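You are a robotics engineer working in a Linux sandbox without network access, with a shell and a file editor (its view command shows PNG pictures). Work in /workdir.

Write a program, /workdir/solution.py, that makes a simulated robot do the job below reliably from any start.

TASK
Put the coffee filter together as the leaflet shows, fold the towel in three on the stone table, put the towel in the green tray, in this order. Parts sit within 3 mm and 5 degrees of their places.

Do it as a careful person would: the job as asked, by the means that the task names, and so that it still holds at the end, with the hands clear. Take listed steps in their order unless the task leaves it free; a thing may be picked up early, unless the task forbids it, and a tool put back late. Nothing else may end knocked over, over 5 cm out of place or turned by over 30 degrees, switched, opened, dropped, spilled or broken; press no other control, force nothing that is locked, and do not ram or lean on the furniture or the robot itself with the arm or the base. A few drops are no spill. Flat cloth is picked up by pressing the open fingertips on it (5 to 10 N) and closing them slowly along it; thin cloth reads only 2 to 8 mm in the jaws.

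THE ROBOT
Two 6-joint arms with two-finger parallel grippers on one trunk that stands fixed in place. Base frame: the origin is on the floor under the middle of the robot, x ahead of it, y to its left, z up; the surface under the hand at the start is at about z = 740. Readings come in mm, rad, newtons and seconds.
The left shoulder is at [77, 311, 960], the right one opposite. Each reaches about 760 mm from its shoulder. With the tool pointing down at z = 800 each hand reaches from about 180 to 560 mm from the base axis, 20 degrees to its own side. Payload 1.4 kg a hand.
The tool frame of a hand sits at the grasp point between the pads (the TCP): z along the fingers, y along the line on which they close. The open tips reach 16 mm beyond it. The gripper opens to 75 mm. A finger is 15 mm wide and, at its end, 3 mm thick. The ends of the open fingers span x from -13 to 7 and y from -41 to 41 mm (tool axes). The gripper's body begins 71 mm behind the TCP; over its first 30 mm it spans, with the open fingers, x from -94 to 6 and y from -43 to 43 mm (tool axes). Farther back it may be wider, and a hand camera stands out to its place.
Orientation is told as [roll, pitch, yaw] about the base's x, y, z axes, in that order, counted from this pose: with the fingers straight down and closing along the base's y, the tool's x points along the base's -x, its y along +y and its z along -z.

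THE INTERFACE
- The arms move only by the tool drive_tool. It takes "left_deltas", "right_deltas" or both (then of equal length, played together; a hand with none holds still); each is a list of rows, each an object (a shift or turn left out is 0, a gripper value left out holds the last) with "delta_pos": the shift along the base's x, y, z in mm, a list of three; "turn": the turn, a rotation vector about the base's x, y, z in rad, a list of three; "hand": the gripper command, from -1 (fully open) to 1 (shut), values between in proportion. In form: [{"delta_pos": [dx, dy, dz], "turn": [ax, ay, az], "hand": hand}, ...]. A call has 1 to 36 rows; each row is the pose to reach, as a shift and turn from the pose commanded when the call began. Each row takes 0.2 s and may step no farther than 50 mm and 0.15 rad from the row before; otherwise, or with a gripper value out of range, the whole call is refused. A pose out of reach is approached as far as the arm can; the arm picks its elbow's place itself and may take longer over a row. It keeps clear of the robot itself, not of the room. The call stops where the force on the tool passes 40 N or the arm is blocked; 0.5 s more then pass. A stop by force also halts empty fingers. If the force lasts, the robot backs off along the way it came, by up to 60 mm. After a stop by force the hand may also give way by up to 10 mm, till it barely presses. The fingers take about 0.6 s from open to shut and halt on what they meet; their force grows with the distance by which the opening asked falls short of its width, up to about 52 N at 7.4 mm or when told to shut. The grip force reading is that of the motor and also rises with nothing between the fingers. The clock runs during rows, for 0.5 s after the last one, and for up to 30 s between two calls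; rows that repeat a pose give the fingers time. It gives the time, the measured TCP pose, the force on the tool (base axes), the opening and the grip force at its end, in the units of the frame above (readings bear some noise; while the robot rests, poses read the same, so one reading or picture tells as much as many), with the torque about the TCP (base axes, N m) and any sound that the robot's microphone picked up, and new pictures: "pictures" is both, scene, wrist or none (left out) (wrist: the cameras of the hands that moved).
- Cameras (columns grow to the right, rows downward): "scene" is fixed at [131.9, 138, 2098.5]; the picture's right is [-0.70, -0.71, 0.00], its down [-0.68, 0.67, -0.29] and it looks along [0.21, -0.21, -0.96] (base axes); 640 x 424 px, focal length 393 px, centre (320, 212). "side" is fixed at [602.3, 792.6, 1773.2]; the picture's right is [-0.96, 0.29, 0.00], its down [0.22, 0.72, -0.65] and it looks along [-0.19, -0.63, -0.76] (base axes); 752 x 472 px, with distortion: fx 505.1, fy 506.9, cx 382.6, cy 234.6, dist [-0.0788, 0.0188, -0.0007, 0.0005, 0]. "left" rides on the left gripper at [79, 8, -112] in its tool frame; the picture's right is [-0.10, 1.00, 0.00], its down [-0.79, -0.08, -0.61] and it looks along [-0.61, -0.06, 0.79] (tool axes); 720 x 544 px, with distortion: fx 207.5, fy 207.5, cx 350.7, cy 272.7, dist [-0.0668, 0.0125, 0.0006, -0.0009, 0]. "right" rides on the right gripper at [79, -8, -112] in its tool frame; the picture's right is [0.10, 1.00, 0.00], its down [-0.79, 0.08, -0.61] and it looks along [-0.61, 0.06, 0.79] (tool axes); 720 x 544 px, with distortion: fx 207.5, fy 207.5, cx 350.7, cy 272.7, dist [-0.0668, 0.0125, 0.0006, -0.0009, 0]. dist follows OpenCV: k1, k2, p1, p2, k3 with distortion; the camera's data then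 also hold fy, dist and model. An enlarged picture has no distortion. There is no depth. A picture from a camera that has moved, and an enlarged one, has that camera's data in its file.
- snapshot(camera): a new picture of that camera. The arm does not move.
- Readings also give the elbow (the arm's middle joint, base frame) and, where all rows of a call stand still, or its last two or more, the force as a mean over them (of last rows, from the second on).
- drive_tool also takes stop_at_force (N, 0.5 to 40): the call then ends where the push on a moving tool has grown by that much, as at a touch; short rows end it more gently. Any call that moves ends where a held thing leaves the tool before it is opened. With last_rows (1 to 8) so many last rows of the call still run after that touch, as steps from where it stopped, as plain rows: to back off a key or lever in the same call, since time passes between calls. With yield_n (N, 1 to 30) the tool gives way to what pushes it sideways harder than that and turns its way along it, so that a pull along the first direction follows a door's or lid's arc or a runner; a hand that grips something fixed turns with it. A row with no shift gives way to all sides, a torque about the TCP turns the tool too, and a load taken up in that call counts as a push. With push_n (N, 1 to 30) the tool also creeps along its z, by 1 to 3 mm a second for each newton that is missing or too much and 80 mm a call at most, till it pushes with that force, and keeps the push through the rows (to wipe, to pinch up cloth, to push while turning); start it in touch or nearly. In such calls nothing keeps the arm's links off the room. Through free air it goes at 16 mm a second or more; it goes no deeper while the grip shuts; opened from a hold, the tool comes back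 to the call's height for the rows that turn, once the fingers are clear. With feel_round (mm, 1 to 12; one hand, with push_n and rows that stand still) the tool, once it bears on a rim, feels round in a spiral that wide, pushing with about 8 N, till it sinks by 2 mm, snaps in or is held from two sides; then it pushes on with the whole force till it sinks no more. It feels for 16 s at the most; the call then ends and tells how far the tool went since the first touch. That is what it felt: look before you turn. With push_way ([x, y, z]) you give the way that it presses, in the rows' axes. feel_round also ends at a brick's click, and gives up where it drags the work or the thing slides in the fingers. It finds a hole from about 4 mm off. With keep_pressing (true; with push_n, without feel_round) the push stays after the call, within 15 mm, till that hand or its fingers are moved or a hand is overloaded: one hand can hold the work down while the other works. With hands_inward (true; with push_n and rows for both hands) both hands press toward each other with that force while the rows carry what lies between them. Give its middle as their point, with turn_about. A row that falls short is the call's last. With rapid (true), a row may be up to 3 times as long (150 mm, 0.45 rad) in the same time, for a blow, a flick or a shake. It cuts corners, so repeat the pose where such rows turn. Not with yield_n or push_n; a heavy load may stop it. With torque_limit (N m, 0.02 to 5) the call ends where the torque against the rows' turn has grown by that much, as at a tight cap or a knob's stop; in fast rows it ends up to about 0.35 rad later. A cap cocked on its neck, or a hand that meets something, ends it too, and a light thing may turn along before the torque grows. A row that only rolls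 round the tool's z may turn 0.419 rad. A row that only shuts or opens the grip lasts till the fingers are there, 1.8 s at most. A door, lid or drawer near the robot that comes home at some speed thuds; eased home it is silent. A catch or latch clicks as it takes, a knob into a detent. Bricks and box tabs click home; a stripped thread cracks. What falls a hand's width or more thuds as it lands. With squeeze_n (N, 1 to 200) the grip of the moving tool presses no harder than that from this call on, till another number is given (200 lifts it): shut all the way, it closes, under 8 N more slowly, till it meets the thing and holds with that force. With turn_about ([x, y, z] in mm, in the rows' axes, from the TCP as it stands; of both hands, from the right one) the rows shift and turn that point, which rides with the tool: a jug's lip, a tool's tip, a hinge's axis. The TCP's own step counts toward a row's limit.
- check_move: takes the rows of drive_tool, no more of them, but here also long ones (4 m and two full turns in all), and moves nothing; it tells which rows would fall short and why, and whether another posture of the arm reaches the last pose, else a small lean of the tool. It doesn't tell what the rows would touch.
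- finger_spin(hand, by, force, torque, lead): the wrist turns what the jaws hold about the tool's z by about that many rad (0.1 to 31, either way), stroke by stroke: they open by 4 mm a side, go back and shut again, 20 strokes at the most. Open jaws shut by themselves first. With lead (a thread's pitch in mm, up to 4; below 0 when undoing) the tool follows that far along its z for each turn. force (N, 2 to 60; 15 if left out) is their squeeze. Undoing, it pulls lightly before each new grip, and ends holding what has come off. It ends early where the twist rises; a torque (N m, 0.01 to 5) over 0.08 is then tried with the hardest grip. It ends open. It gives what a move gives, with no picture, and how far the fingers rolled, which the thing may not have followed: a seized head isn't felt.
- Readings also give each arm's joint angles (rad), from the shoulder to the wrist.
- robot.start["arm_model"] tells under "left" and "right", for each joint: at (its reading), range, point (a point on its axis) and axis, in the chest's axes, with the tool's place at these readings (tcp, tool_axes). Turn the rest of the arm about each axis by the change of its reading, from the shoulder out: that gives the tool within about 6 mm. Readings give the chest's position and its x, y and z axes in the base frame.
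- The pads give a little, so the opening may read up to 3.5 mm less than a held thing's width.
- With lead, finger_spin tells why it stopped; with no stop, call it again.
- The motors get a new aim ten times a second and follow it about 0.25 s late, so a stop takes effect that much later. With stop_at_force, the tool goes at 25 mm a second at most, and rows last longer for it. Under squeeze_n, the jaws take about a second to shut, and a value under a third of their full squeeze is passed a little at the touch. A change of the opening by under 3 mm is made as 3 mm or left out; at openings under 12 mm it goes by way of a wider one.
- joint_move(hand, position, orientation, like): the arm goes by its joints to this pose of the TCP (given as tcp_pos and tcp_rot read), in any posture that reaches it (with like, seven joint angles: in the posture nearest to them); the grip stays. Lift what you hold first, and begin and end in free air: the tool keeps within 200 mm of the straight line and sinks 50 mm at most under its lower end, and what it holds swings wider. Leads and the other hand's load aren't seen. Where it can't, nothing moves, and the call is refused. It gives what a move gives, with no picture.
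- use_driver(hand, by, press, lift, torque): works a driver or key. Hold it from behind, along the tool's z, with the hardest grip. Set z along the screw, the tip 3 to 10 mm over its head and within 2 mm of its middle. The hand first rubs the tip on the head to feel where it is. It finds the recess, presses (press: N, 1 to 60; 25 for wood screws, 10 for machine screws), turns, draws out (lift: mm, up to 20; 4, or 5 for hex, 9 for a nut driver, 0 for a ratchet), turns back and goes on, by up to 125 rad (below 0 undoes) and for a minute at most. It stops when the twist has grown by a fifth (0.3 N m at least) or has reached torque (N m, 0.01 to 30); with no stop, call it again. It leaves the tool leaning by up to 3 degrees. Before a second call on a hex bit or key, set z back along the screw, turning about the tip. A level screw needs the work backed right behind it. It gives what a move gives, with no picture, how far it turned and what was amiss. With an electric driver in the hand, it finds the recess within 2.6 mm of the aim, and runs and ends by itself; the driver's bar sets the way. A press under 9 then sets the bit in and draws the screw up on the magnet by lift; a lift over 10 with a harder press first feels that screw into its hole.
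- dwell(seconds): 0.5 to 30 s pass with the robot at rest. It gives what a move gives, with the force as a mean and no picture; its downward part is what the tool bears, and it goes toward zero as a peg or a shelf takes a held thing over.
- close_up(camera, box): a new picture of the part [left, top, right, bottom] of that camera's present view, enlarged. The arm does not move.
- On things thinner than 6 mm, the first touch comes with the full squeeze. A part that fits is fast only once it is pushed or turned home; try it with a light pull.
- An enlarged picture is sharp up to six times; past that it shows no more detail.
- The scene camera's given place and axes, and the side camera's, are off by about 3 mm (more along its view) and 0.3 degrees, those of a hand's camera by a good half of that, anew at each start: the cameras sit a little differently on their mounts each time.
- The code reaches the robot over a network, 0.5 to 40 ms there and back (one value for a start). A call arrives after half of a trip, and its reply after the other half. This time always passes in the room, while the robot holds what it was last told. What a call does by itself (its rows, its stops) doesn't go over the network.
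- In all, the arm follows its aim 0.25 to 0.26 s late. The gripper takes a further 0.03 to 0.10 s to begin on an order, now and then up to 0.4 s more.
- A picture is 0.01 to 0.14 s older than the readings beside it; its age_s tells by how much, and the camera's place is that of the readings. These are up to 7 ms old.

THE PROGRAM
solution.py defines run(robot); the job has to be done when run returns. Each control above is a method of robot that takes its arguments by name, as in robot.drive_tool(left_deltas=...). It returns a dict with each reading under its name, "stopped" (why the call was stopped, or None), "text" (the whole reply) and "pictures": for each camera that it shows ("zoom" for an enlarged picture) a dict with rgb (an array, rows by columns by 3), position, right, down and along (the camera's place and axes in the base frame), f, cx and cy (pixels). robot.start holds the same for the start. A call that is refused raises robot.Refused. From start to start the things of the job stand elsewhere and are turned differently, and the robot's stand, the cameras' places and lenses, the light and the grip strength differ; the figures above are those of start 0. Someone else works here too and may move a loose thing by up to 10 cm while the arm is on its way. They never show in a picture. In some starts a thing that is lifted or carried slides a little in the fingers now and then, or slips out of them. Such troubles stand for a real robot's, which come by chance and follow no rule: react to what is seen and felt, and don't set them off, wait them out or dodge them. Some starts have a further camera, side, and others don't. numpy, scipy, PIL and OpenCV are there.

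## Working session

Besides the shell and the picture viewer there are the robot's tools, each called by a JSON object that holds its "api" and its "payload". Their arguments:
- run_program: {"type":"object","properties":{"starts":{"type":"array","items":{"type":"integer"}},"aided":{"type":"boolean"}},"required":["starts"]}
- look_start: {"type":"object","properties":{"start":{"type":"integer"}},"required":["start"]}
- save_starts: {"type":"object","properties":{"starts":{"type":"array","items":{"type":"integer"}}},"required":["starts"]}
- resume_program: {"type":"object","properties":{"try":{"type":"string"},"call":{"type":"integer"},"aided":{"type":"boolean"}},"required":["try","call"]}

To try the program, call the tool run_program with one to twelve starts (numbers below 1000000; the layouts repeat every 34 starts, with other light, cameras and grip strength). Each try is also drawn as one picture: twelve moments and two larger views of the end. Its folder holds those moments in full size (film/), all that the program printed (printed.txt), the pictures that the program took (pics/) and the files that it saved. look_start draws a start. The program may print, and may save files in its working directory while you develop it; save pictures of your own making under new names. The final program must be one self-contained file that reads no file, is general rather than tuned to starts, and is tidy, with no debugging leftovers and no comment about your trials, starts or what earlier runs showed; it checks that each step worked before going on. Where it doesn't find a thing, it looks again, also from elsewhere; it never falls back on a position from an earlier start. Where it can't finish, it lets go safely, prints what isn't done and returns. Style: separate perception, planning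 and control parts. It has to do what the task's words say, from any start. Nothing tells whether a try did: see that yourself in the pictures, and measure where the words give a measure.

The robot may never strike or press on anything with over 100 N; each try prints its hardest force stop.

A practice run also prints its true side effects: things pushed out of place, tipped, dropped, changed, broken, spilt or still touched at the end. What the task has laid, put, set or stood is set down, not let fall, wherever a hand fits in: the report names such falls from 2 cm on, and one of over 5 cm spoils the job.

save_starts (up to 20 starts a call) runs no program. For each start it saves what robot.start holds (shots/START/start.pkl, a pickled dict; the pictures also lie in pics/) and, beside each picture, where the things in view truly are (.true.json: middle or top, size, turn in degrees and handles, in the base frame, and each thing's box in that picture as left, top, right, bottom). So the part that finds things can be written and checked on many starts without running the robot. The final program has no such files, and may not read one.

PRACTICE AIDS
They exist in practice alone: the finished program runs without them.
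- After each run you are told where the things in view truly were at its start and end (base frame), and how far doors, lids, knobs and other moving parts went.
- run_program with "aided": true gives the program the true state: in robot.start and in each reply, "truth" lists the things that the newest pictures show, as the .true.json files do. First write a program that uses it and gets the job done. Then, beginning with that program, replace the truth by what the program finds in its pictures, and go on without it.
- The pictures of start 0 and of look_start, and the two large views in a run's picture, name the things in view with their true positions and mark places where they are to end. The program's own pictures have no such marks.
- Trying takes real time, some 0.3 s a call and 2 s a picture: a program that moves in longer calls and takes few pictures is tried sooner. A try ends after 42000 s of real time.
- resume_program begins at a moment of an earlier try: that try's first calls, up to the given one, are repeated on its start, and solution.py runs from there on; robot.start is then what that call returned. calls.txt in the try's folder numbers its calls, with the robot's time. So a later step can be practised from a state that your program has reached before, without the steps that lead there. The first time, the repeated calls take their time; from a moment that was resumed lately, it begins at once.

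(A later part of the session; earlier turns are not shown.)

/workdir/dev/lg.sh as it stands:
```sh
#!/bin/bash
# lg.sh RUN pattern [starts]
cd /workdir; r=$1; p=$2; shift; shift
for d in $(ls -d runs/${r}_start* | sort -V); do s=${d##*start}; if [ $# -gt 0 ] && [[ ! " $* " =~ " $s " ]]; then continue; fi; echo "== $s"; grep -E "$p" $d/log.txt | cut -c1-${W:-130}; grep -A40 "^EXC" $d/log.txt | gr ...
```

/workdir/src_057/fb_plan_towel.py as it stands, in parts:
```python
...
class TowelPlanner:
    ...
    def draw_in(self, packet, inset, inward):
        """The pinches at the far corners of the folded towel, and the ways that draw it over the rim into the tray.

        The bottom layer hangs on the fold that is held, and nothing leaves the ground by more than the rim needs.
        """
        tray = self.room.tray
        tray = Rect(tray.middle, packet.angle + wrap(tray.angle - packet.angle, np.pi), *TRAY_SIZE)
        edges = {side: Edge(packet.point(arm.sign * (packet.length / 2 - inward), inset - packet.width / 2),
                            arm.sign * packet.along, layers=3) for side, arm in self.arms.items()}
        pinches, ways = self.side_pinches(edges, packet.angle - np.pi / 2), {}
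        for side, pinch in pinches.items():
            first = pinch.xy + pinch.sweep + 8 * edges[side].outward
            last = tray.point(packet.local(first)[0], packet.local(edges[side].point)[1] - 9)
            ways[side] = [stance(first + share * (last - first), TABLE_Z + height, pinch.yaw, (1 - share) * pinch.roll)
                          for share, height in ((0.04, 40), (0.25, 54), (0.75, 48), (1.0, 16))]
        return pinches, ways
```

```bash
cd /workdir; cat src/l_filter_job.py
```

```text
# ======================================================================== the job: the filter

def best_worth(row):
    return max(map(by_worth, row.values()), default=-np.inf)


def best_part(row):
    return max(row.values(), key=by_worth)[1]


class FilterJob:
    """Stack the chamber on the cup, lower the plunger into it and put the lid on."""

    ORDER = (CUP, CHAMBER, PLUNGER, LID)
    TOPS = (None, CUP, CHAMBER, CHAMBER, LID)
    COCKED = 0.11

    def __init__(self, bench):
        self.bench, self.rig = bench, bench.rig
        self.planner = FilterPlanner(bench.room, self.rig.arms)
        self.arm = self.planner.arm
        self.side = self.arm.side
        self.loose, self.cup, self.built, self.sited, self.carried = {}, None, 0, False, None

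    def run(self):
        troubles = 0
        for _ in range(20):
            try:
                if not self.loose:
                    self.survey()
                if self.built < 4 and not self.advance():
                    self.loose = {}
            except Failure:
                self.put_down()
                self.loose, troubles = {}, troubles + 1
                if troubles > 2:
                    raise
            if self.built == 4:
                self.bench.posts = [self.top().post()]
                return
        raise Failure(f"the {self.ORDER[self.built].name} does not go into its place")

    def confirm(self):
        """See that the stack still stands whole, and put its lid back if that has come off."""
        top = self.top()
        if not any(self.in_place(LID, self.look_at(top, 9.0)) for _ in self.viewpoints(top.centre, 3)):
            self.loose, self.built = {}, 3
            self.run()

    def advance(self):
        """Bring the next part to its place, or nearer to it; tells whether all is still known."""
        planner = self.planner
        part = next((part for part in self.loose.values() if part.lies), self.loose.get(self.ORDER[self.built]))
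        if part is None:
            return False
        if part.lies:
            return self.stand_up(part)
        others = self.others(part.kind)
        if part.kind is CUP:
            fit_to_build = planner.can_build(part, others)
            limit = np.inf if not fit_to_build else -1 if self.sited else planner.drawback(part) - 25
            move = self.relocation(part, lambda spot: planner.drawback(spot) < limit and planner.can_build(spot, others))
            if move or not fit_to_build:
                self.sited = self.relocate(part, move)
                return self.sited
            self.book(part)
            return True
        goal = seated(part.kind, self.cup)
        attitudes = self.grasp(part, goal)
        if attitudes is None:
            return self.relocate(part, self.relocation(part, lambda spot: len(planner.grasps(spot, goal, others)) > 8))
        return self.add(part, *attitudes)

    # ---- what stands where

    def top(self):
        return seated(self.TOPS[self.built], self.cup)

    def others(self, kind):
        return [part for part in self.loose.values() if part.kind is not kind] + ([self.top()] if self.built else [])

    def safe_z(self):
        return max([part.post()[3] for part in self.others(None)] + [BOARD_Z + CHAMBER.height + 8]) + 22

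    def restack(self, top):
        """Take the place of the whole stack from that of its top part."""
        self.cup = Part(CUP, top.point(CUP.level - top.kind.seat), top.axis)

    def book(self, top):
        self.loose.pop(self.ORDER[self.built], None)
        self.built += 1
        self.restack(top)

    def look(self, middle, radius):
        return Sight(self.rig.close_up(self.side, around(middle, radius)), self.bench.table_colours[self.side])

    def look_at(self, part, reach):
        return self.look(part.centre, part.kind.radius + reach + 12).track(part, reach, 4.0, 0.1)

    def viewpoints(self, point, count):
        """Take the hand to one place after another from which it sees a point."""
        for route in itertools.islice(self.planner.look_routes(point, self.safe_z() + 25, self.others(None)), count):
            if self.rig.play(route.paths({self.side: FULL_OPENING})):
                yield

    def sightings(self):
        """Rays to round steel faces: from the scene camera, from the hand at several places, and farther afield."""
        board, table, colours = self.planner.board, self.bench.table, self.bench.table_colours
        self.bench.park()
        scene = Sight(self.rig.close_up("scene", around(at(board.middle, BOARD_Z), 250)), colours["scene"])
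        yield scene.view.position, scene.discs(board.middle, 280, table)
        for along in (-110, 0, 110):
            for _ in self.viewpoints(at(board.point(along, 0), BOARD_Z + 70), 1):
                sight = Sight(self.rig.picture(self.side), colours[self.side])
                yield sight.view.position, sight.discs(board.middle, 280, table)
        self.bench.park()
        scene = Sight(self.rig.picture("scene"), colours["scene"])
        yield scene.view.position, scene.discs(table.middle, 560, table)

    def identify(self, eye, ray, roles):
        """For each role (a kind and the height of its foot), the worth and the fit of the round face on a ray."""
        guesses = [Part(kind, eye + ray * (BOARD_Z - 2 + foot + kind.level - eye[2]) / ray[2]) for kind, foot in roles]
        middle = np.mean([guess.centre for guess in guesses], axis=0)
        rows = []
        for _ in self.viewpoints(middle, 3):
            sight = self.look(middle, 80)
            fits = [sight.track(guess, 11.0, 8.0, 0.25) for guess in guesses]
            rows.append({role: (self.planner.likeness(part, role[1]), part) for role, part in zip(roles, fits)})
            if best_worth(rows[-1]) > 0.6 or len(rows) > 1 and max(part.seen for part in fits) < 0.15:
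                break
        return max(rows, key=best_worth, default={})

    def identify_fallen(self, eye, ray, roles):
        """The same for a tube that lies on its side, and for the lid on its back."""
        middle, row = eye + ray * (BOARD_Z + 35 - eye[2]) / ray[2], {role: (-1.0, None) for role in roles}
        sights, ground = [self.look(middle, 80) for _ in self.viewpoints(middle, 5)], self.planner.ground(middle)
        for kind, foot in roles:
            if len(sights) > 2 and not foot and kind is not PLUNGER:
                part = lying_tube(kind, sights, middle, ground) if kind in TUBES else upturned_lid(sights, middle, ground)
                row[kind, foot] = part.seen - (0.32 if kind in TUBES else 0.08), part
        return row

    def roles(self, built):
        """What is to be seen when so many parts are in place: the loose ones and the top of the stack."""
        top = [(self.TOPS[built], self.TOPS[built].seat)] if built else []
        return [(kind, 0.0) for kind in self.ORDER[built:]] + top

    def survey(self):
        """Find the loose parts and the stack, on which the next part may have come to lie, or which may be down."""
        states = [self.built, self.built + 1, 0] if self.built > 1 else [0, 2] if self.built else [0]
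        roles, rows = list(dict.fromkeys(role for built in states for role in self.roles(built))), []
        for eye, rays in self.sightings():
            for identify, doubt in ((self.identify, 0.3), (self.identify_fallen, 0.6)):
                for ray in rays:
                    known = [row for row in rows if best_part(row).shines_on(eye, ray)]
                    if all(best_worth(row) < doubt and not best_part(row).lies for row in known):
                        found = identify(eye, ray, roles)
                        if best_worth(found) > 0.3:
                            rows = [row for row in rows if not any(row is other for other in known)] + [found]
                        if self.adopt(states[0], rows):
                            return
                if any(self.adopt(built, rows) for built in states[1:]):
                    return
        raise Failure("a part of the filter is not to be found")

    def adopt(self, built, rows):
        """Take it that so many parts are in place, if the faces found bear that out."""
        roles = self.roles(built)
        choices = [[row[role] for row, role in zip(order, roles)] for order in itertools.permutations(rows, len(roles))]
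        best = max(choices, key=lambda choice: sum(map(by_worth, choice)), default=None)
        if best is None or min(map(by_worth, best)) < 0.2:
            return False
        parts = [part for _, part in best]
        cocked = built and parts[-1].kind is CHAMBER and parts[-1].tilt > self.COCKED
        if built > self.built and not cocked and not self.shows(self.ORDER[built - 1], parts[-1]):
            return False
        if cocked or built > self.built and not self.sits_right(parts[-1]):
            self.built = self.ORDER.index(parts[-1].kind)
            self.loose, self.cup = {part.kind: part for part in parts}, self.planner.standing(CUP, parts[-1].point(0))
            return True
        self.loose, self.built = {part.kind: part for part in parts[:4 - built]}, built
        if built:
            self.restack(parts[-1])
        return True

    def sits_right(self, top):
        """Whether the top of the stack is level and at its height."""
        ground = max(self.planner.ground(top.centre), self.cup.point(0)[2])
        slant = min(top.tilt, max(norm(top.axis - self.cup.axis), top.tilt - 0.05))
        return top.seen >= 0.5 and slant <= 0.06 and top.point(-top.kind.seat)[2] <= ground + 5

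    def shows(self, kind, top):
        """Whether the knob of the lid or the plunger, if that was added last, is seen at the top of the stack."""
        if kind is LID:
            places = itertools.chain([None], self.viewpoints(top.centre, 2))
            return any(self.look(top.centre, 45).knob_contrast(top) > 0.15 for _ in places)
        plunger = Part(PLUNGER, top.point(PLUNGER.seat + PLUNGER.level - CHAMBER.seat), top.axis)
        return kind in TUBES or any(self.look(top.centre, 45).shows_knob(plunger) for _ in self.viewpoints(top.centre, 2))

    def in_place(self, kind, top):
        return self.sits_right(top) and self.shows(kind, top)

    # ---- handling

    def pad(self):
        position, axes = self.arm.pose
        return position + axes @ PAD

    def placed(self, held):
        position, axes = self.arm.pose
        return held.moved(axes, position)

    def gripped(self, part):
        position, axes = self.arm.pose
        return part.moved(axes.T, -axes.T @ position)

    def holding(self, kind):
        return abs(self.arm.opening - kind.grip_width + 1.5) < 4

    def travel(self, position, axes, hanging, opening=None):
        """Go over all parts to a pose, with something that hangs this far below the TCP."""
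        z = self.safe_z() + hanging
        start, first_axes = self.arm.aim
        poses = [(at(start, max(z, start[2])), first_axes), (at(position, max(z, position[2])), axes, opening),
                 (position, axes)]
        return self.rig.play({self.side: through(self.arm.aim, poses)})

    def grip(self, part, approach):
        """Come in from this offset, shut the fingers on a part and lift it; gives it in the tool's frame."""
        rig, side, grip = self.rig, self.side, part.point(part.kind.grip_level)
        rig.nudge(side, PAD, grip + approach, 1.5)
        rig.shift(side, grip - self.pad(), stop_at_force=12.0)
        rig.nudge(side, PAD, grip, 1.2, 3)
        held, self.carried = self.gripped(part), part.kind
        rig.stand({side: [0.0]}, squeeze_n=20.0)
        rig.stand({side: [0.0] * 2}, squeeze_n=45.0)
        rig.shift(side, 20 * unit(approach))
        return held

    def pick(self, part, axes):
        """Take a part and lift it; gives it in the tool's frame, or None."""
        kind, rig, side = part.kind, self.rig, self.side
        self.travel(part.point(kind.height + 22) - axes @ PAD, axes, 20, jaw_width(kind))
        found = self.look_at(part, 9.0)
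        if found.seen < 0.5:
            rig.shift(side, (self.safe_z() + 25 - self.pad()[2]) * UP)
            fits = (self.look_at(part, 9.0) for _ in self.viewpoints(part.centre, 2))
            found = next((other for other in fits if other.seen >= 0.5), None)
            if found is None:
                return None
            self.travel(found.point(kind.height + 22) - axes @ PAD, axes, 20, jaw_width(kind))
        held = self.in_hand(self.grip(found, (kind.height + 22 - kind.grip_level) * found.axis), 5.0)
        if held is None or not is_firm(held):
            self.put_down()
            return None
        return held

    def in_hand(self, held, reach, sight=None):
        """The held part anew in the tool's frame, or None if the hand has lost it."""
        if not self.holding(held.kind):
            return None
        sight, bore = sight or self.look(self.placed(held).centre, 50), held.kind in TUBES
        found = sight.track(self.placed(held), reach, reach, reach / 30, bore=bore)
        if found.seen < 0.5:
            fits = [sight.track(self.placed(guess), 5.0, 5.0, 0.15, bore=bore) for guess in slips(held)]
            found = max([found] + [part for part in fits if part.seen > 0.5], key=lambda part: part.seen)
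        return self.gripped(found) if found.seen > 0.35 else held

    def release(self, kind):
        """Open the fingers and draw them up, clear of all parts."""
        self.rig.stand({self.side: [20.0 if kind is PLUNGER else jaw_width(kind)] * 2})
        self.carried = None
        self.rig.shift(self.side, max(self.safe_z() + 12 - self.pad()[2], kind.height - kind.grip_level + 25) * UP)

    def put_down(self):
        """Lower what the hand still holds till it stands on something, and let go."""
        if self.carried:
            if self.holding(self.carried):
                self.rig.shift(self.side, (TABLE_Z + self.carried.grip_level - self.pad()[2]) * UP, stop_at_force=10.0)
            self.release(self.carried)

    def set_down(self, held, axes, goal):
        """Stand the held part on a free spot; tells whether it stands there."""
        if norm(goal.centre - self.placed(held).centre) > 70:
            self.travel(goal.point(32) - axes @ held.point(0), axes, held.kind.grip_level + 12)
            held = self.in_hand(held, 4.0) or held
        if self.holding(held.kind):
            axes = turn_onto(axes @ held.axis, UP) @ axes
            self.rig.move(self.side, goal.point(14) - axes @ held.point(0), axes, step=15.0)
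            self.rig.nudge(self.side, held.point(0), goal.point(10), 2.0)
            self.rig.shift(self.side, -13 * UP, stop_at_force=10.0)
        self.release(held.kind)
        self.loose[held.kind] = self.look_at(goal, 8.0)
        return self.loose[held.kind].seen > 0.5

    def grasp(self, part, goal):
        """The best attitudes for taking a part to its goal that the robot itself finds free, or None."""
        for take, give in self.planner.grasps(part, goal, self.others(part.kind))[:30]:
            grip = part.point(part.kind.grip_level - 3) - take @ PAD
            if self.rig.is_clear({self.side: [(at(grip, SAFE_Z), take, None), (grip, take, None)]}):
                return take, give
        return None

    def relocation(self, part, suits):
        """The first spot that suits a part, with the attitudes that take it there, or None."""
        spots = filter(suits, self.planner.spots(part, self.others(part.kind)))
        for spot in itertools.islice(spots, 0, 40, 4):
            attitudes = self.grasp(part, spot)
            if attitudes:
                return spot, *attitudes
        return None

    def relocate(self, part, move):
        """Take a part to a spot or, if there is no such move, a neighbour out of its way; tells whether that went well."""
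        neighbours = sorted((other for other in self.loose.values() if other is not part and not other.lies),
                            key=lambda other: norm(other.centre - part.centre))
        place = part.post()[:2]
        while move is None:
            if not neighbours or norm(neighbours[0].centre[:2] - place) > 130:
                raise Failure("the hand has no room to take a part of the filter")
            part = neighbours.pop(0)
            move = self.relocation(part, lambda spot: norm(spot.centre[:2] - place) > 135)
        spot, take, give = move
        held = self.pick(part, take)
        return held is not None and self.set_down(held, give, spot)

    def stand_up(self, part):
        """Set a fallen part on its foot, or lay it where that can be done. It then has to be found anew."""
        kind, z = part.kind, self.safe_z() + 50
        grip = part.point(kind.grip_level)
        for take, give, goal in self.planner.rightings(part, self.others(kind))[:30]:
            poses = [(at(point, level) - axes @ PAD, axes) for point, level, axes in (
                (grip, z, take), (grip, grip[2], take), (grip, z, take), (goal, z, give), (goal, goal[2], give))]
            if self.rig.is_clear({self.side: through(self.arm.aim, poses, 80.0)}):
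                break
        else:
            return self.relocate(part, None)
        self.travel(grip + 45 * UP - take @ PAD, take, 50, FULL_OPENING)
        self.grip(part, 45 * UP)
        if self.holding(kind):
            self.travel(goal + 20 * UP - give @ PAD, give, 50)
            self.rig.nudge(self.side, PAD, goal + 14 * UP, 2.0)
            self.rig.shift(self.side, -22 * UP, stop_at_force=10.0)
        self.release(kind)
        return False

    def hover(self, held, axes, under, offset):
        """Bring the held part's foot to this offset from the stack's rim, and fit both anew.

        None stands for a part that is lost from the hand or from sight.
        """
        far = offset[2] > 15
        leeway = (9.0, 2.0, 0.01, 1.4) if far else (2.5, 0.7, 0.01, 1.1) if offset[2] > 0 else (3.0, 2.0, 0.03, 2.2)
        self.rig.move(self.side, under.centre + offset - axes @ held.point(0), axes, step=15.0)
        for _ in range(3):
            self.rig.nudge(self.side, held.point(0), under.centre + offset, 2.5 if far else 0.9)
            if not self.holding(held.kind):
                return None, under
            rise = max(offset[2] + held.kind.level, 0) / 2
            sight = self.look(under.centre + rise * UP, 44 + rise / 2)
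            if far or held.kind is CHAMBER:
                held = self.in_hand(held, 4.0, sight)
            under = sight.track(under, *leeway)
            if under.seen < 0.4 or far and under.tilt > self.COCKED or not is_firm(held):
                return held, None
            if far or norm((self.placed(held).point(0) - under.centre - offset)[:2]) < 1.0:
                break
        return held, under

    def slip_on(self, held, axes, under):
        """Lean the chamber or the lid, dip its low edge into the rim, sweep that to the wall and lower it."""
        out, up = unit(at(-axes[:2, 0], 0)), under.axis
        held, under = self.hover(held, rotation(0.09 * np.cross(UP, out)) @ axes, under, 6 * up - 4.5 * out)
        if held is not None and under is not None:
            for depth, ahead, tries in ((0.3, -4.5, 2), (1.0, 2.5, 4), (5.5, 2.5, 2)):
                self.rig.nudge(self.side, held.point(0), under.centre - depth * up + ahead * out, 1.3, tries)
            held = self.in_hand(held, 3.0)
        return held, under

    def lower_into(self, held, axes, under):
        """Lower the plunger down the middle of the chamber till it is just over the floor."""
        held, under = self.hover(held, axes, under, 5 * under.axis)
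        if held is not None and under is not None:
            floor = (PLUNGER.seat - CHAMBER.seat - CHAMBER.height) * under.axis
            self.rig.nudge(self.side, held.point(0), under.centre - 7 * under.axis, 1.5, 2)
            for depth in (0.5, 0.85, 0.85):
                way = under.centre + depth * floor - self.placed(held).point(0)
                if way[2] < -3:
                    self.rig.shift(self.side, way, stop_at_force=12.0)
            if (self.placed(held).point(0) - under.centre - floor)[2] < 15:
                held, found = self.hover(held, self.arm.aim[1], under, floor + 4 * under.axis)
                under = found or under
        return held, under

    def add(self, part, take, give):
        """Take a loose part and seat it on the stack; tells whether all is still known."""
        kind, held, under = part.kind, self.pick(part, take), self.top()
        if held is None:
            return False
        del self.loose[kind]
        self.travel(under.centre + 28 * UP - give @ held.point(0), give, kind.grip_level + 12)
        for attempt in range(5):
            held, under = self.hover(held, turn_onto(give @ held.axis, under.axis) @ give, under, 28 * UP)
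            if held is None or under is None:
                break
            self.restack(under)
            if self.built == 1 and attempt and not self.planner.stands_firm(self.cup):
                break
            insert = self.lower_into if kind is PLUNGER else self.slip_on
            held, under = insert(held, turn_onto(give @ held.axis, under.axis) @ give, under)
            if held is None or under is None:
                break
            self.restack(under)
            error = self.placed(held).point(0) - seated(kind, self.cup).point(0)
            ahead = error[:2] @ unit(-give[:2, 0])
            if error[2] < 8 if kind is PLUNGER else error[2] < 4.5 + attempt / 2 and ahead > -1:
                return self.leave(kind)
            self.rig.shift(self.side, (under.centre[2] + 20 - self.placed(held).point(0)[2]) * UP)
        spots = self.planner.spots(part, self.others(kind))
        if self.holding(kind) and spots:
            self.rig.shift(self.side, 25 * UP)
            self.set_down(held, take, spots[0])
        self.put_down()
        return False

    def leave(self, kind):
        """Let go of a part on the stack and see how it sits; one that sits badly counts as loose again."""
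        self.release(kind)
        top = self.look_at(seated(self.TOPS[self.built + 1], self.cup), 9.0)
        if self.in_place(kind, top):
            self.book(top)
            return True
        self.loose[kind] = top
        return top.seen > 0.5 and kind is not PLUNGER
```

View /workdir/runs/057_start171/film.png

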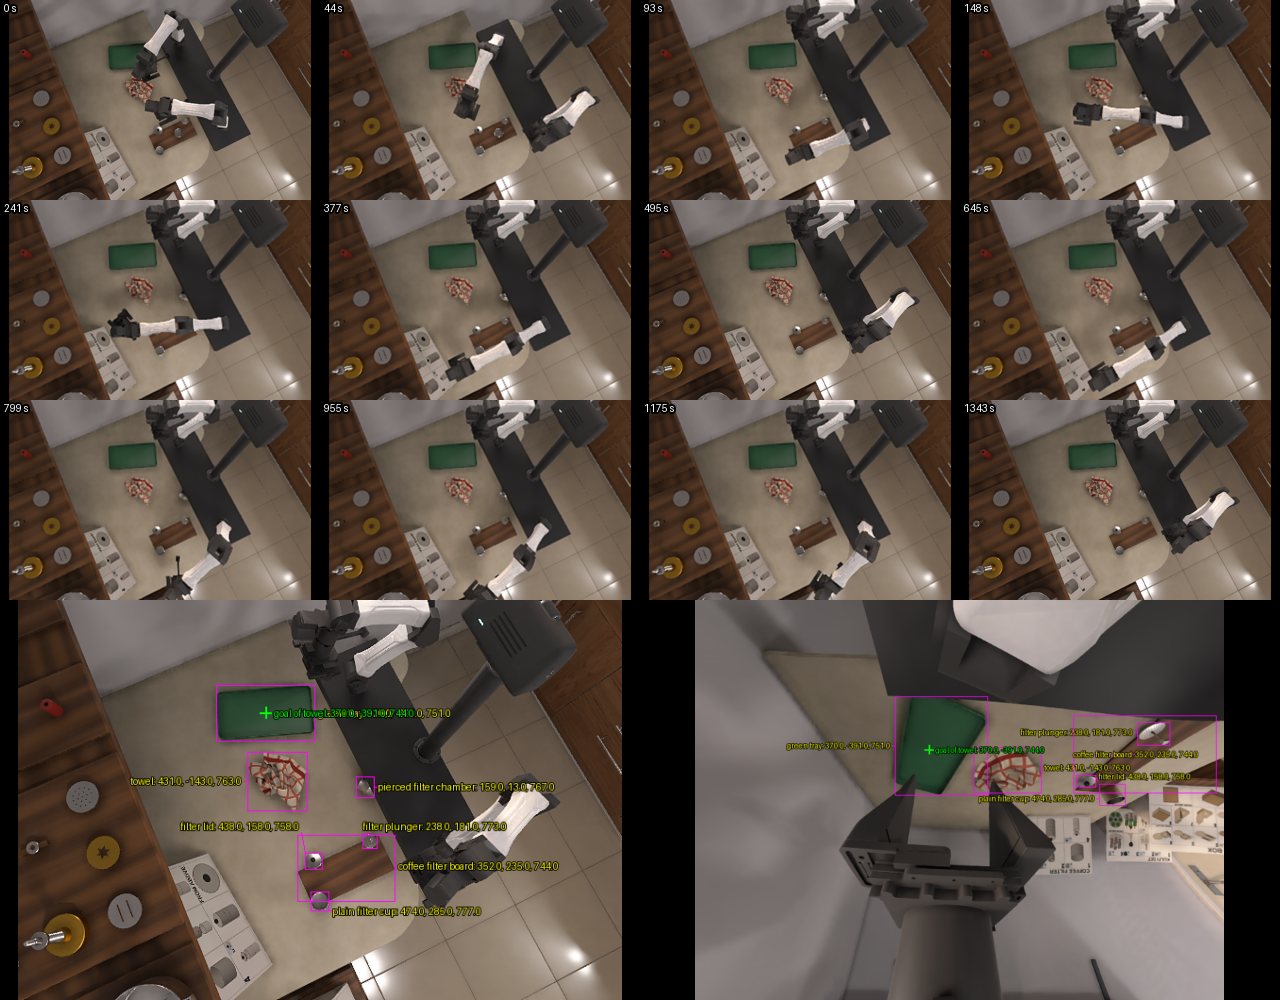

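```bash
cd /workdir/dev; W=120 ./lg.sh 057 '^(PACKET|DRAWN|LIFTED|DONE|TROUBLE|EXC|Not done)' 172 173 174 175 176 177 178 179 180 181 182 | sed 's/PACKET/P/'; W=110 ./lg.sh 057 '^(WIPE)' | grep -v == | awk '{n[$3]++; a[$3]+=$12; if($12<260) b[$3]++} END{for(k in n) print k,n[k],a[k]/n[k],b[k]}'
```

```text
== 172
P #408 t464 flaw 5 true [2 0 1 2] hems 278 278 286 x 133 out 410 at [-54 356] z 16
P #424 t489 flaw 5 true [2 0 1 2] hems 278 278 286 x 133 out 155 at [  0 177] z 16
LIFTED [2.6, 2.9]
DRAWN inset 20 [2.6, 2.9] True
P #467 t561 flaw 15 true [2 3 2 1] hems 276 280 285 x 143 out -13 at [ 4 -3] z 22
DONE t566 towel 298
== 173
P #506 t569 flaw 18 true [ 2 10 10 10] hems 273 275 295 x 146 out 354 at [-37 297] z 11
P #522 t596 flaw 20 true [ 2 10 10 10] hems 273 275 294 x 148 out 170 at [  1 186] z 11
LIFTED [3.0, 11.2]
LIFTED [3.0, 11.2]
P #543 t629 flaw 21 true [ 0 11  7 10] hems 269 274 293 x 149 out 167 at [ -6 182] z 11
LIFTED [3.3, 11.5]
LIFTED [3.3, 11.5]
P #564 t662 flaw 22 true [ 3 15  2 14] hems 262 269 288 x 150 out 165 at [ -3 179] z 11
P #580 t686 flaw 21 true [ 3 15  2 14] hems 262 269 287 x 149 out 173 at [  1 188] z 11
LIFTED [3.0, 10.7]
LIFTED [3.0, 10.7]
P #601 t720 flaw 21 true [ 4 14  3 15] hems 269 271 288 x 149 out 170 at [  0 185] z 12
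LIFTED [3.3, 2.5]
DRAWN inset 39 [3.3, 2.5] True
P #639 t790 flaw 24 true [ 8 11  9  7] hems 272 281 296 x 152 out 0 at [-6 -9] z 15
DONE t796 towel 430
== 174
P #513 t701 flaw 8 true [ 5 20  6 12] hems 266 273 289 x 134 out 439 at [-65 384] z 14
P #529 t728 flaw 8 true [ 5 20  6 12] hems 266 273 290 x 134 out 162 at [  0 184] z 14
LIFTED [3.3, 3.0]
DRAWN inset 21 [3.3, 3.0] True
P #572 t800 flaw 18 true [4 5 4 5] hems 275 276 284 x 146 out -7 at [ 3 -7] z 17
DONE t805 towel 579
== 175
P #1154 t1804 flaw 21 true [ 4 23  2 21] hems 255 265 292 x 149 out 447 at [ 78 380] z 28
P #1170 t1832 flaw 20 true [ 4 23  2 21] hems 255 265 290 x 148 out 169 at [ -1 185] z 28
LIFTED [3.2, 2.9]
DRAWN inset 38 [3.2, 2.9] True
P #1193 t1873 flaw 109 true [56 12 14 56] hems 254 263 279 x 237 out 50 at [14 -1] z 21
P #1446 t2271 flaw 10 true [5 3 3 6] hems 277 285 292 x 133 out 417 at [ 67 359] z 28
P #1463 t2300 flaw 10 true [5 3 3 6] hems 277 285 292 x 133 out 155 at [ -1 177] z 28
LIFTED [3.0, 2.9]
DRAWN inset 20 [2.9, 2.9] True
P #1503 t2367 flaw 12 true [4 7 3 2] hems 269 283 287 x 140 out -4 at [  3 -12] z 30
DONE t2373 towel 2114
== 176
P #684 t995 flaw 19 true [ 4 10  1 14] hems 274 269 291 x 147 out 349 at [-34 291] z 16
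P #700 t1021 flaw 19 true [ 4 10  1 14] hems 274 269 291 x 147 out 174 at [  8 188] z 16
LIFTED [3.1, 2.8]
DRAWN inset 37 [3.1, 2.8] True
P #750 t1099 flaw 17 true [ 6  9  1 14] hems 270 268 289 x 145 out -6 at [ 0 -7] z 21
DONE t1104 towel 852
== 177
P #354 t465 flaw 17 true [ 9  7  5 10] hems 270 283 294 x 142 out 369 at [-37 312] z 12
P #370 t490 flaw 17 true [ 9  7  5 10] hems 270 283 291 x 142 out 167 at [  6 184] z 12
LIFTED [5.1, 2.5]
DRAWN inset 19 [5.1, 2.5] True
P #408 t553 flaw 19 true [11  6  8 13] hems 276 285 297 x 148 out -3 at [  2 -12] z 24
DONE t559 towel 348
== 178
P #402 t477 flaw 13 true [ 3 12  6  9] hems 267 281 298 x 131 out 319 at [ -6 259] z 21
P #418 t504 flaw 13 true [ 3 12  6  9] hems 267 281 298 x 131 out 159 at [  0 183] z 21
LIFTED [2.7, 2.4]
DRAWN inset 18 [2.7, 2.4] True
P #464 t582 flaw 11 true [14  8  3 14] hems 267 284 290 x 134 out -2 at [  9 -17] z 24
DONE t588 towel 325
== 179
P #487 t599 flaw 14 true [12  9 14 24] hems 279 253 289 x 142 out 428 at [ 24 368] z 5
P #503 t625 flaw 14 true [12  9 14 24] hems 279 253 289 x 142 out 171 at [ 11 189] z 5
LIFTED [2.7, 3.1]
DRAWN inset 31 [2.3, 3.1] True
P #546 t697 flaw 13 true [12  0  2 13] hems 282 275 289 x 141 out -4 at [ 12 -13] z 8
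DONE t702 towel 419
== 180
P #357 t418 flaw 19 true [ 7  7 13  8] hems 278 263 293 x 132 out 370 at [-94 309] z 12
P #374 t450 flaw 18 true [ 7  7 13  8] hems 278 263 292 x 132 out 159 at [  -1 -181] z 12
LIFTED [3.1, 2.9]
DRAWN inset 19 [2.5, 2.9] True
P #414 t518 flaw 24 true [ 8  8 11 13] hems 282 273 287 x 153 out -10 at [ 7 -2] z 19
DONE t525 towel 292
== 181
P #527 t625 flaw 19 true [ 4 10  7  6] hems 281 276 292 x 132 out 412 at [  9 354] z 11
P #543 t652 flaw 19 true [ 4 10  7  6] hems 281 276 292 x 132 out 154 at [  0 178] z 11
LIFTED [3.6, 3.4]
DRAWN inset 19 [3.5, 3.2] True
P #586 t726 flaw 14 true [ 5  7  4 11] hems 283 267 288 x 133 out -10 at [ 6 -7] z 10
DONE t732 towel 460
== 182
P #729 t1022 flaw 9 true [14  6  8 28] hems 282 251 289 x 131 out 345 at [ 53 289] z 12
P #746 t1051 flaw 10 true [14  6  8 28] hems 282 251 289 x 130 out 156 at [ 17 181] z 12
LIFTED [2.7, 2.9]
DRAWN inset 17 [2.7, 2.9] True
P #790 t1127 flaw 16 true [5 4 3 5] hems 275 282 283 x 144 out -11 at [3 0] z 22
DONE t1132 towel 834
draw 15 270.6 
turn_back 26 260.308 11
fold 12 270.917 1
```

```bash
cd /workdir/dev; sed -i 's/packet.local(edges\[side\].point)\[1\] - 9)/packet.local(edges[side].point)[1] - 4)/' ../src/fb_plan_towel.py; ls ../runs/057_start175/top_* | wc -l; python3 - <<'E'
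import cv2,numpy as np,glob
fs=sorted(glob.glob('/workdir/runs/057_start175/top_*.png'),key=lambda s:int(s.split('_')[-1][:-4]))
fs=[f for f in fs if int(f.split('_')[-1][:-4])<1160]
print(len(fs))
fs=fs[8:56]
ims=[cv2.resize(cv2.imread(f),(240,240),interpolation=cv2.INTER_AREA) for f in fs]; ims+=[ims[0]*0]*(-len(ims)%8)
cv2.imwrite('m.png',np.vstack([np.hstack(ims[i:i+8]) for i in range(0,len(ims),8)]))
E
```

```text
97
70
```

View /workdir/dev/m.png

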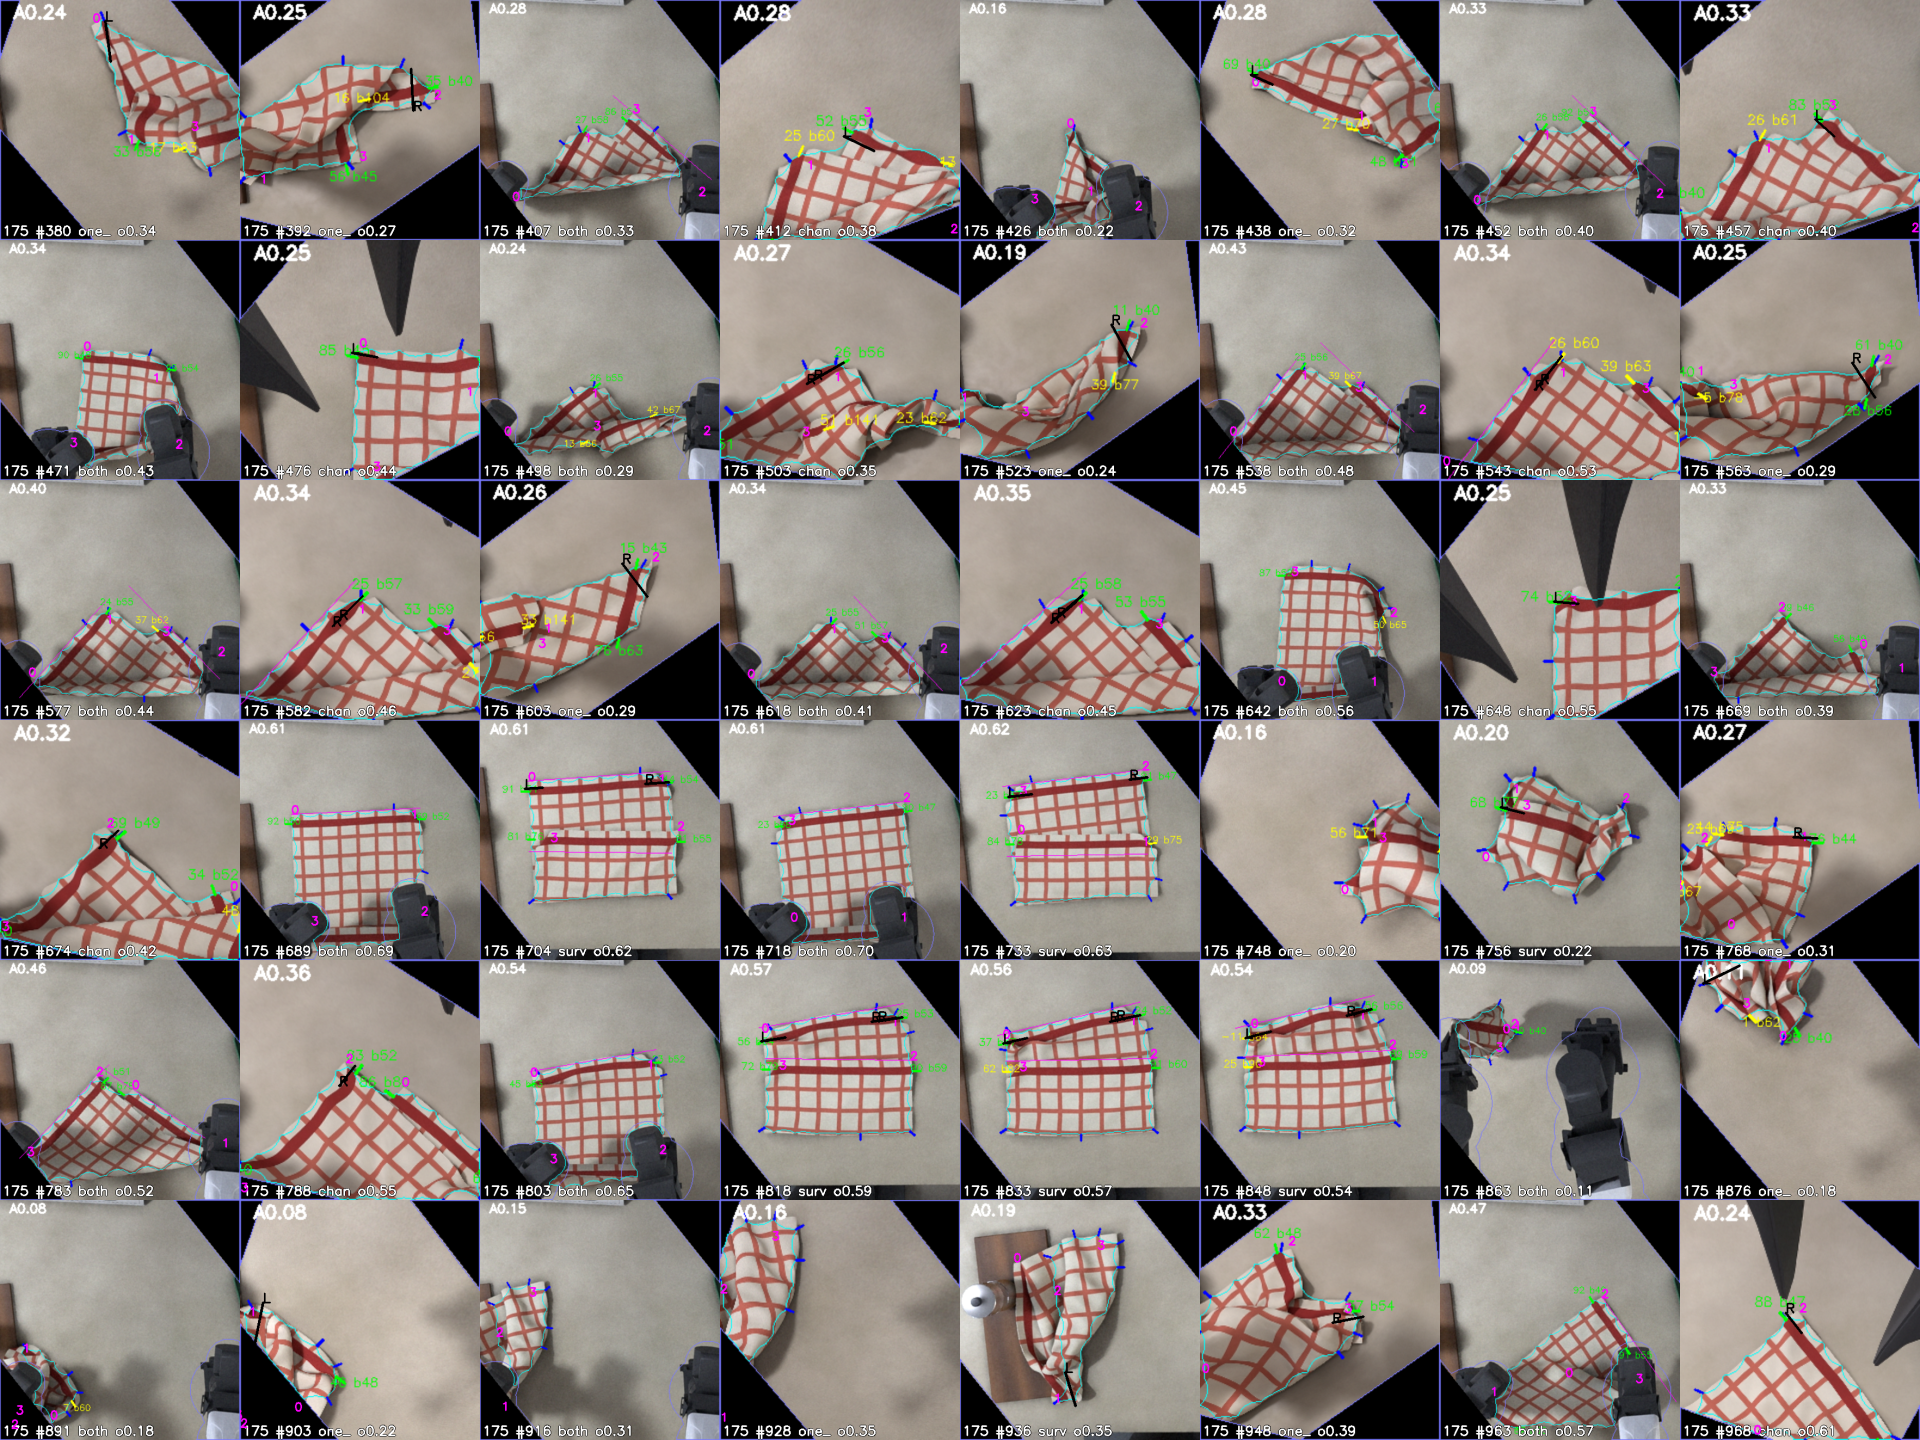

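```bash
cd /workdir/dev; W=130 ./lg.sh 057 '^(PINCH.*right|SPREAD)' 175 | head -70; sed -n '/^#849 /,/^#864 /p' ../runs/057_start175/log.txt | cut -c1-200
```

```text
== 175
PINCH #285 right flat V- b59 w36 op 0.0 tilt 0.09 err [-3.3 -5.6  1.8]
PINCH #290 right flat V- b59 w36 op 2.5 tilt 0.11 err [  2.4 -10.4   2.8]
SPREAD #308 368 431 {'left': (0, 22, 1.5), 'right': (2, 27, 2.3)} [(417, 0.7), (436, 0.7)] hang 219 of 283
SPREAD #327 195 241 {'left': (3, 22, 2.7), 'right': (2, 25, 3.0)} [(233, 2.9), (246, 7.3)] hang 338 of 407
SPREAD #354 195 451 {'left': (0, 8, 2.7), 'right': (2, 19, 2.3)} [(432, 1.7), (456, 3.6)] hang 167 of 405
PINCH #365 right end V- b84 w48 op 5.3 tilt 0.11 err [-3.9  6.9  6.9]
PINCH #397 right tip V- b30 w62 op 2.7 tilt 0.09 err [-0.8  2.5  0.2]
SPREAD #404 367 417 {'left': (0, 22, 3.2), 'right': (2, 22, 2.9)} [(406, 2.9), (422, 6.1)] hang 159 of 281
SPREAD #422 195 221 {'left': (3, 11, 2.7), 'right': (2, 24, 2.9)} [(214, 2.4), (226, 4.5)] hang 290 of 407
SPREAD #449 332 415 {'left': (0, 11, 2.5), 'right': (2, 23, 2.9)} [(401, 1.7), (420, 3.4)] hang 185 of 306
SPREAD #467 195 224 {'left': (3, 7, 2.7), 'right': (2, 23, 2.7)} [(214, 1.6), (229, 3.9)] hang 340 of 405
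SPREAD #495 195 442 {'left': (0, 19, 2.1), 'right': (2, 23, 2.9)} [(428, 2.0), (447, 3.6)] hang 153 of 406
PINCH #506 right end V- b56 w48 op 0.0 tilt 0.11 err [ 0.5 -1.2  3.4]
PINCH #511 right end V- b56 w48 op 0.0 tilt 0.13 err [ 6.1 -1.8  3.1]
PINCH #527 right tip V- b29 w62 op 3.2 tilt 0.09 err [-2.1 -2.2  2.5]
SPREAD #535 370 429 {'left': (0, 17, 2.1), 'right': (2, 31, 3.2)} [(413, 1.8), (434, 2.5)] hang 193 of 281
PINCH #546 right end V- b60 w48 op 0.0 tilt 0.12 err [ 2.1 -4.   1.8]
PINCH #551 right end V- b60 w48 op 0.0 tilt 0.11 err [ 1.2 -6.1  2.8]
PINCH #567 right tip V- b26 w62 op 2.9 tilt 0.09 err [ 0.6 -0.3  1.8]
SPREAD #574 370 428 {'left': (0, 18, 2.1), 'right': (2, 41, 3.6)} [(410, 1.9), (433, 3.6)] hang 187 of 284
PINCH #586 right end V- b57 w48 op 0.0 tilt 0.11 err [ 1.3 -3.4  2.8]
PINCH #591 right end V- b57 w48 op 0.0 tilt 0.11 err [ 3.  -5.8  3. ]
PINCH #607 right tip V- b27 w62 op 3.4 tilt 0.10 err [-0.7 -2.9  2.3]
SPREAD #615 370 429 {'left': (0, 16, 2.1), 'right': (2, 36, 3.4)} [(413, 1.0), (434, 2.9)] hang 192 of 281
PINCH #626 right end V- b58 w48 op 0.0 tilt 0.11 err [ 0.1 -0.9  2.8]
PINCH #631 right end V- b58 w48 op 2.7 tilt 0.13 err [ 1.5 -1.9  3.2]
SPREAD #638 195 210 {'left': (0, 20, 2.1), 'right': (1, 17, 2.9)} [(210, 2.6), (215, 6.2)] hang 355 of 405
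SPREAD #666 195 420 {'left': (3, 10, 2.9), 'right': (1, 18, 2.7)} [(407, 2.9), (425, 3.7)] hang 189 of 406
PINCH #677 right flat V- b49 w36 op 2.1 tilt 0.12 err [1.6 1.2 2.4]
SPREAD #685 195 244 {'left': (3, 8, 2.9), 'right': (2, 18, 2.1)} [(231, 3.1), (249, 5.3)] hang 365 of 408
PINCH #707 right end V- b55 w48 op 3.8 tilt 0.13 err [3.8 2.5 0.6]
SPREAD #714 221 242 {'left': (0, 23, 1.9), 'right': (1, 4, 4.0)} [(240, 2.0), (247, 4.9)] hang 366 of 406
PINCH #736 right flat V- b55 w36 op 7.2 tilt 0.12 err [ 2.4 -5.5  1.1]
PINCH #772 right flat V- b44 w36 op 2.3 tilt 0.13 err [2.  3.1 2.7]
SPREAD #780 370 429 {'left': (3, 10, 2.7), 'right': (1, 14, 2.3)} [(413, 1.5), (434, 2.1)] hang 208 of 281
PINCH #791 right flat V- b52 w36 op 2.1 tilt 0.11 err [-1.6 -2.1  1.3]
SPREAD #799 195 243 {'left': (3, 11, 2.7), 'right': (2, 21, 1.9)} [(242, 0.9), (248, 4.5)] hang 352 of 404
PINCH #822 right end V- b55 w48 op 0.0 tilt 0.12 err [ 2.6 -1.7  1.9]
PINCH #827 right end V- b55 w48 op 0.0 tilt 0.12 err [ 4.  -1.6  1.9]
PINCH #837 right end V- b55 w48 op 0.0 tilt 0.12 err [ 1.7 -1.8  2.2]
PINCH #842 right end V- b55 w48 op 0.0 tilt 0.12 err [ 4.7 -1.8  2.7]
PINCH #853 right end V- b55 w48 op 4.9 tilt 0.14 err [4.6 2.6 4.7]
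SPREAD #859 195 195 {'left': (0, 14, 3.0), 'right': (1, 41, 3.4)} [(190, 2.3), (200, 6.2)] hang 356 of 403
SPREAD #888 367 431 {'left': (3, 48, 5.3), 'right': (0, 414, 0.4)} [(414, 0.7), (436, 1.7)] hang 189 of 283
SPREAD #913 370 439 {'left': (1, 34, 3.6), 'right': (1, 451, 0.4)} [(415, 0.0), (444, 0.7)] hang 253 of 281
PINCH #953 right tip V- b42 w48 op 4.4 tilt 0.13 err [1.8 7.1 3.2]
SPREAD #960 296 329 {'left': (1, 12, 3.0), 'right': (3, 31, 4.0)} [(314, 1.3), (334, 3.5)] hang 190 of 406
PINCH #970 right flat V- b47 w36 op 1.9 tilt 0.09 err [-1.5  8.2  1.9]
SPREAD #981 195 312 {'left': (1, 13, 3.0), 'right': (2, 14, 2.1)} [(308, 2.2), (317, 5.2)] hang 243 of 406
PINCH #992 right flat V- b52 w36 op 2.7 tilt 0.09 err [-3.2  7.   1.1]
SPREAD #1008 195 442 {'left': (1, 13, 3.0), 'right': (3, 14, 2.5)} [(429, 2.5), (447, 4.7)] hang 161 of 406
PINCH #1020 right flat V- b49 w36 op 1.9 tilt 0.10 err [ 0.2 -6.4  2. ]
SPREAD #1027 195 218 {'left': (1, 13, 3.0), 'right': (0, 24, 1.9)} [(213, 2.9), (223, 4.8)] hang 351 of 406
SPREAD #1054 195 417 {'left': (2, 34, 3.0), 'right': (0, 23, 1.9)} [(404, 1.7), (422, 4.6)] hang 157 of 407
SPREAD #1082 362 418 {'left': (2, 43, 3.4), 'right': (0, 19, 1.9)} [(402, 2.6), (423, 5.5)] hang 171 of 286
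SPREAD #1102 195 243 {'left': (1, 15, 2.3), 'right': (0, 23, 1.9)} [(242, 1.3), (248, 4.5)] hang 358 of 407
PINCH #1125 right flat V- b55 w36 op 1.9 tilt 0.13 err [ 4.3 -1.3  1. ]
SPREAD #1135 207 252 {'left': (2, 7, 2.5), 'right': (3, 22, 1.9)} [(252, 2.8), (257, 7.7)] hang 369 of 405
PINCH #1174 right tip V- b55 w50 op 3.6 tilt 0.27 err [5.6 0.5 3. ]
PINCH #1238 right flat V- b43 w36 op 2.1 tilt 0.13 err [-0.4  2.7  5.4]
SPREAD #1258 328 434 {'left': (1, 24, 3.6), 'right': (3, 26, 2.1)} [(417, 3.0), (439, 4.4)] hang 172 of 311
PINCH #1269 right flat V- b50 w36 op 2.5 tilt 0.11 err [-1.1 -2.5  1.9]
SPREAD #1276 195 223 {'left': (1, 26, 3.4), 'right': (0, 23, 2.1)} [(219, 2.0), (228, 3.7)] hang 349 of 404
PINCH #1299 right flat V- b55 w36 op 2.1 tilt 0.12 err [ 1.9 -2.8  1.1]
SPREAD #1308 220 261 {'left': (2, 9, 1.9), 'right': (3, 31, 1.9)} [(258, 0.4), (266, 3.0)] hang 346 of 406
PINCH #1334 right end V- b55 w48 op 2.1 tilt 0.12 err [0.6 3.2 0.8]
SPREAD #1342 230 245 {'left': (1, 15, 3.0), 'right': (0, 26, 2.1)} [(246, 3.1), (250, 7.1)] hang 340 of 405
SPREAD #1376 195 447 {'left': (2, 28, 2.1), 'right': (0, 25, 2.1)} [(432, 0.7), (452, 2.2)] hang 185 of 405
PINCH #1388 right flat V- b52 w36 op 1.7 tilt 0.10 err [-3.5 -1.6  1.8]
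```

```bash
cd /workdir/dev; cat > t73.py <<'E'
import glob,re,collections,os
T=collections.defaultdict(lambda:[0,0]); low=[]
for d in sorted(glob.glob('../runs/04[1-9]_*')+glob.glob('../runs/05*')):
    if not os.path.exists(d+'/log.txt'): continue
    last={}
    for l in open(d+'/log.txt'):
        if l.startswith('LOOK'): last={}
        if l.startswith('PINCH'):
            w=l.split(); op=float(l.split('op ')[1].split()[0]); tilt=float(l.split('tilt ')[1].split()[0]); k=(w[3],w[6],'retry' if w[2] in last else 'first'); T[k][0]+=1; T[k][1]+=op<=.25; last[w[2]]=1
        if l.startswith('SPREAD') or l.startswith('HANG'):
            H=eval(re.search(r'\{.*\}',l).group())
            for h,(i,dist,op) in H.items():
                if op<1.3: low.append((op,dist))
for k in sorted(T): print(k,T[k],'%.2f'%(T[k][1]/T[k][0]))
print(sorted(low))
E
python3 t73.py
```

```text
('end', 'w48', 'first') [172, 32] 0.19
('end', 'w48', 'retry') [32, 27] 0.84
('flat', 'w36', 'first') [671, 36] 0.05
('flat', 'w36', 'retry') [36, 9] 0.25
('tip', 'w48', 'first') [245, 3] 0.01
('tip', 'w48', 'retry') [3, 0] 0.00
('tip', 'w50', 'first') [204, 0] 0.00
('tip', 'w62', 'first') [98, 0] 0.00
[(0.3, 328), (0.3, 350), (0.3, 363), (0.3, 370), (0.3, 379), (0.3, 379), (0.3, 395), (0.4, 171), (0.4, 243), (0.4, 303), (0.4, 311), (0.4, 351), (0.4, 360), (0.4, 364), (0.4, 414), (0.4, 451), (0.4, 459), (0.4, 475), (0.4, 477), (0.5, 326), (0.5, 344), (0.6, 15), (0.6, 325), (0.6, 332), (0.6, 342), (0.6, 349), (0.6, 372), (0.6, 380), (0.7, 13), (0.7, 14), (0.7, 271), (0.7, 287), (0.7, 343), (0.8, 14), (0.8, 14), (0.8, 21), (0.8, 26), (0.8, 312), (0.8, 316), (0.9, 337), (0.9, 367), (0.9, 375), (1.1, 11), (1.1, 351), (1.1, 365)]
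```

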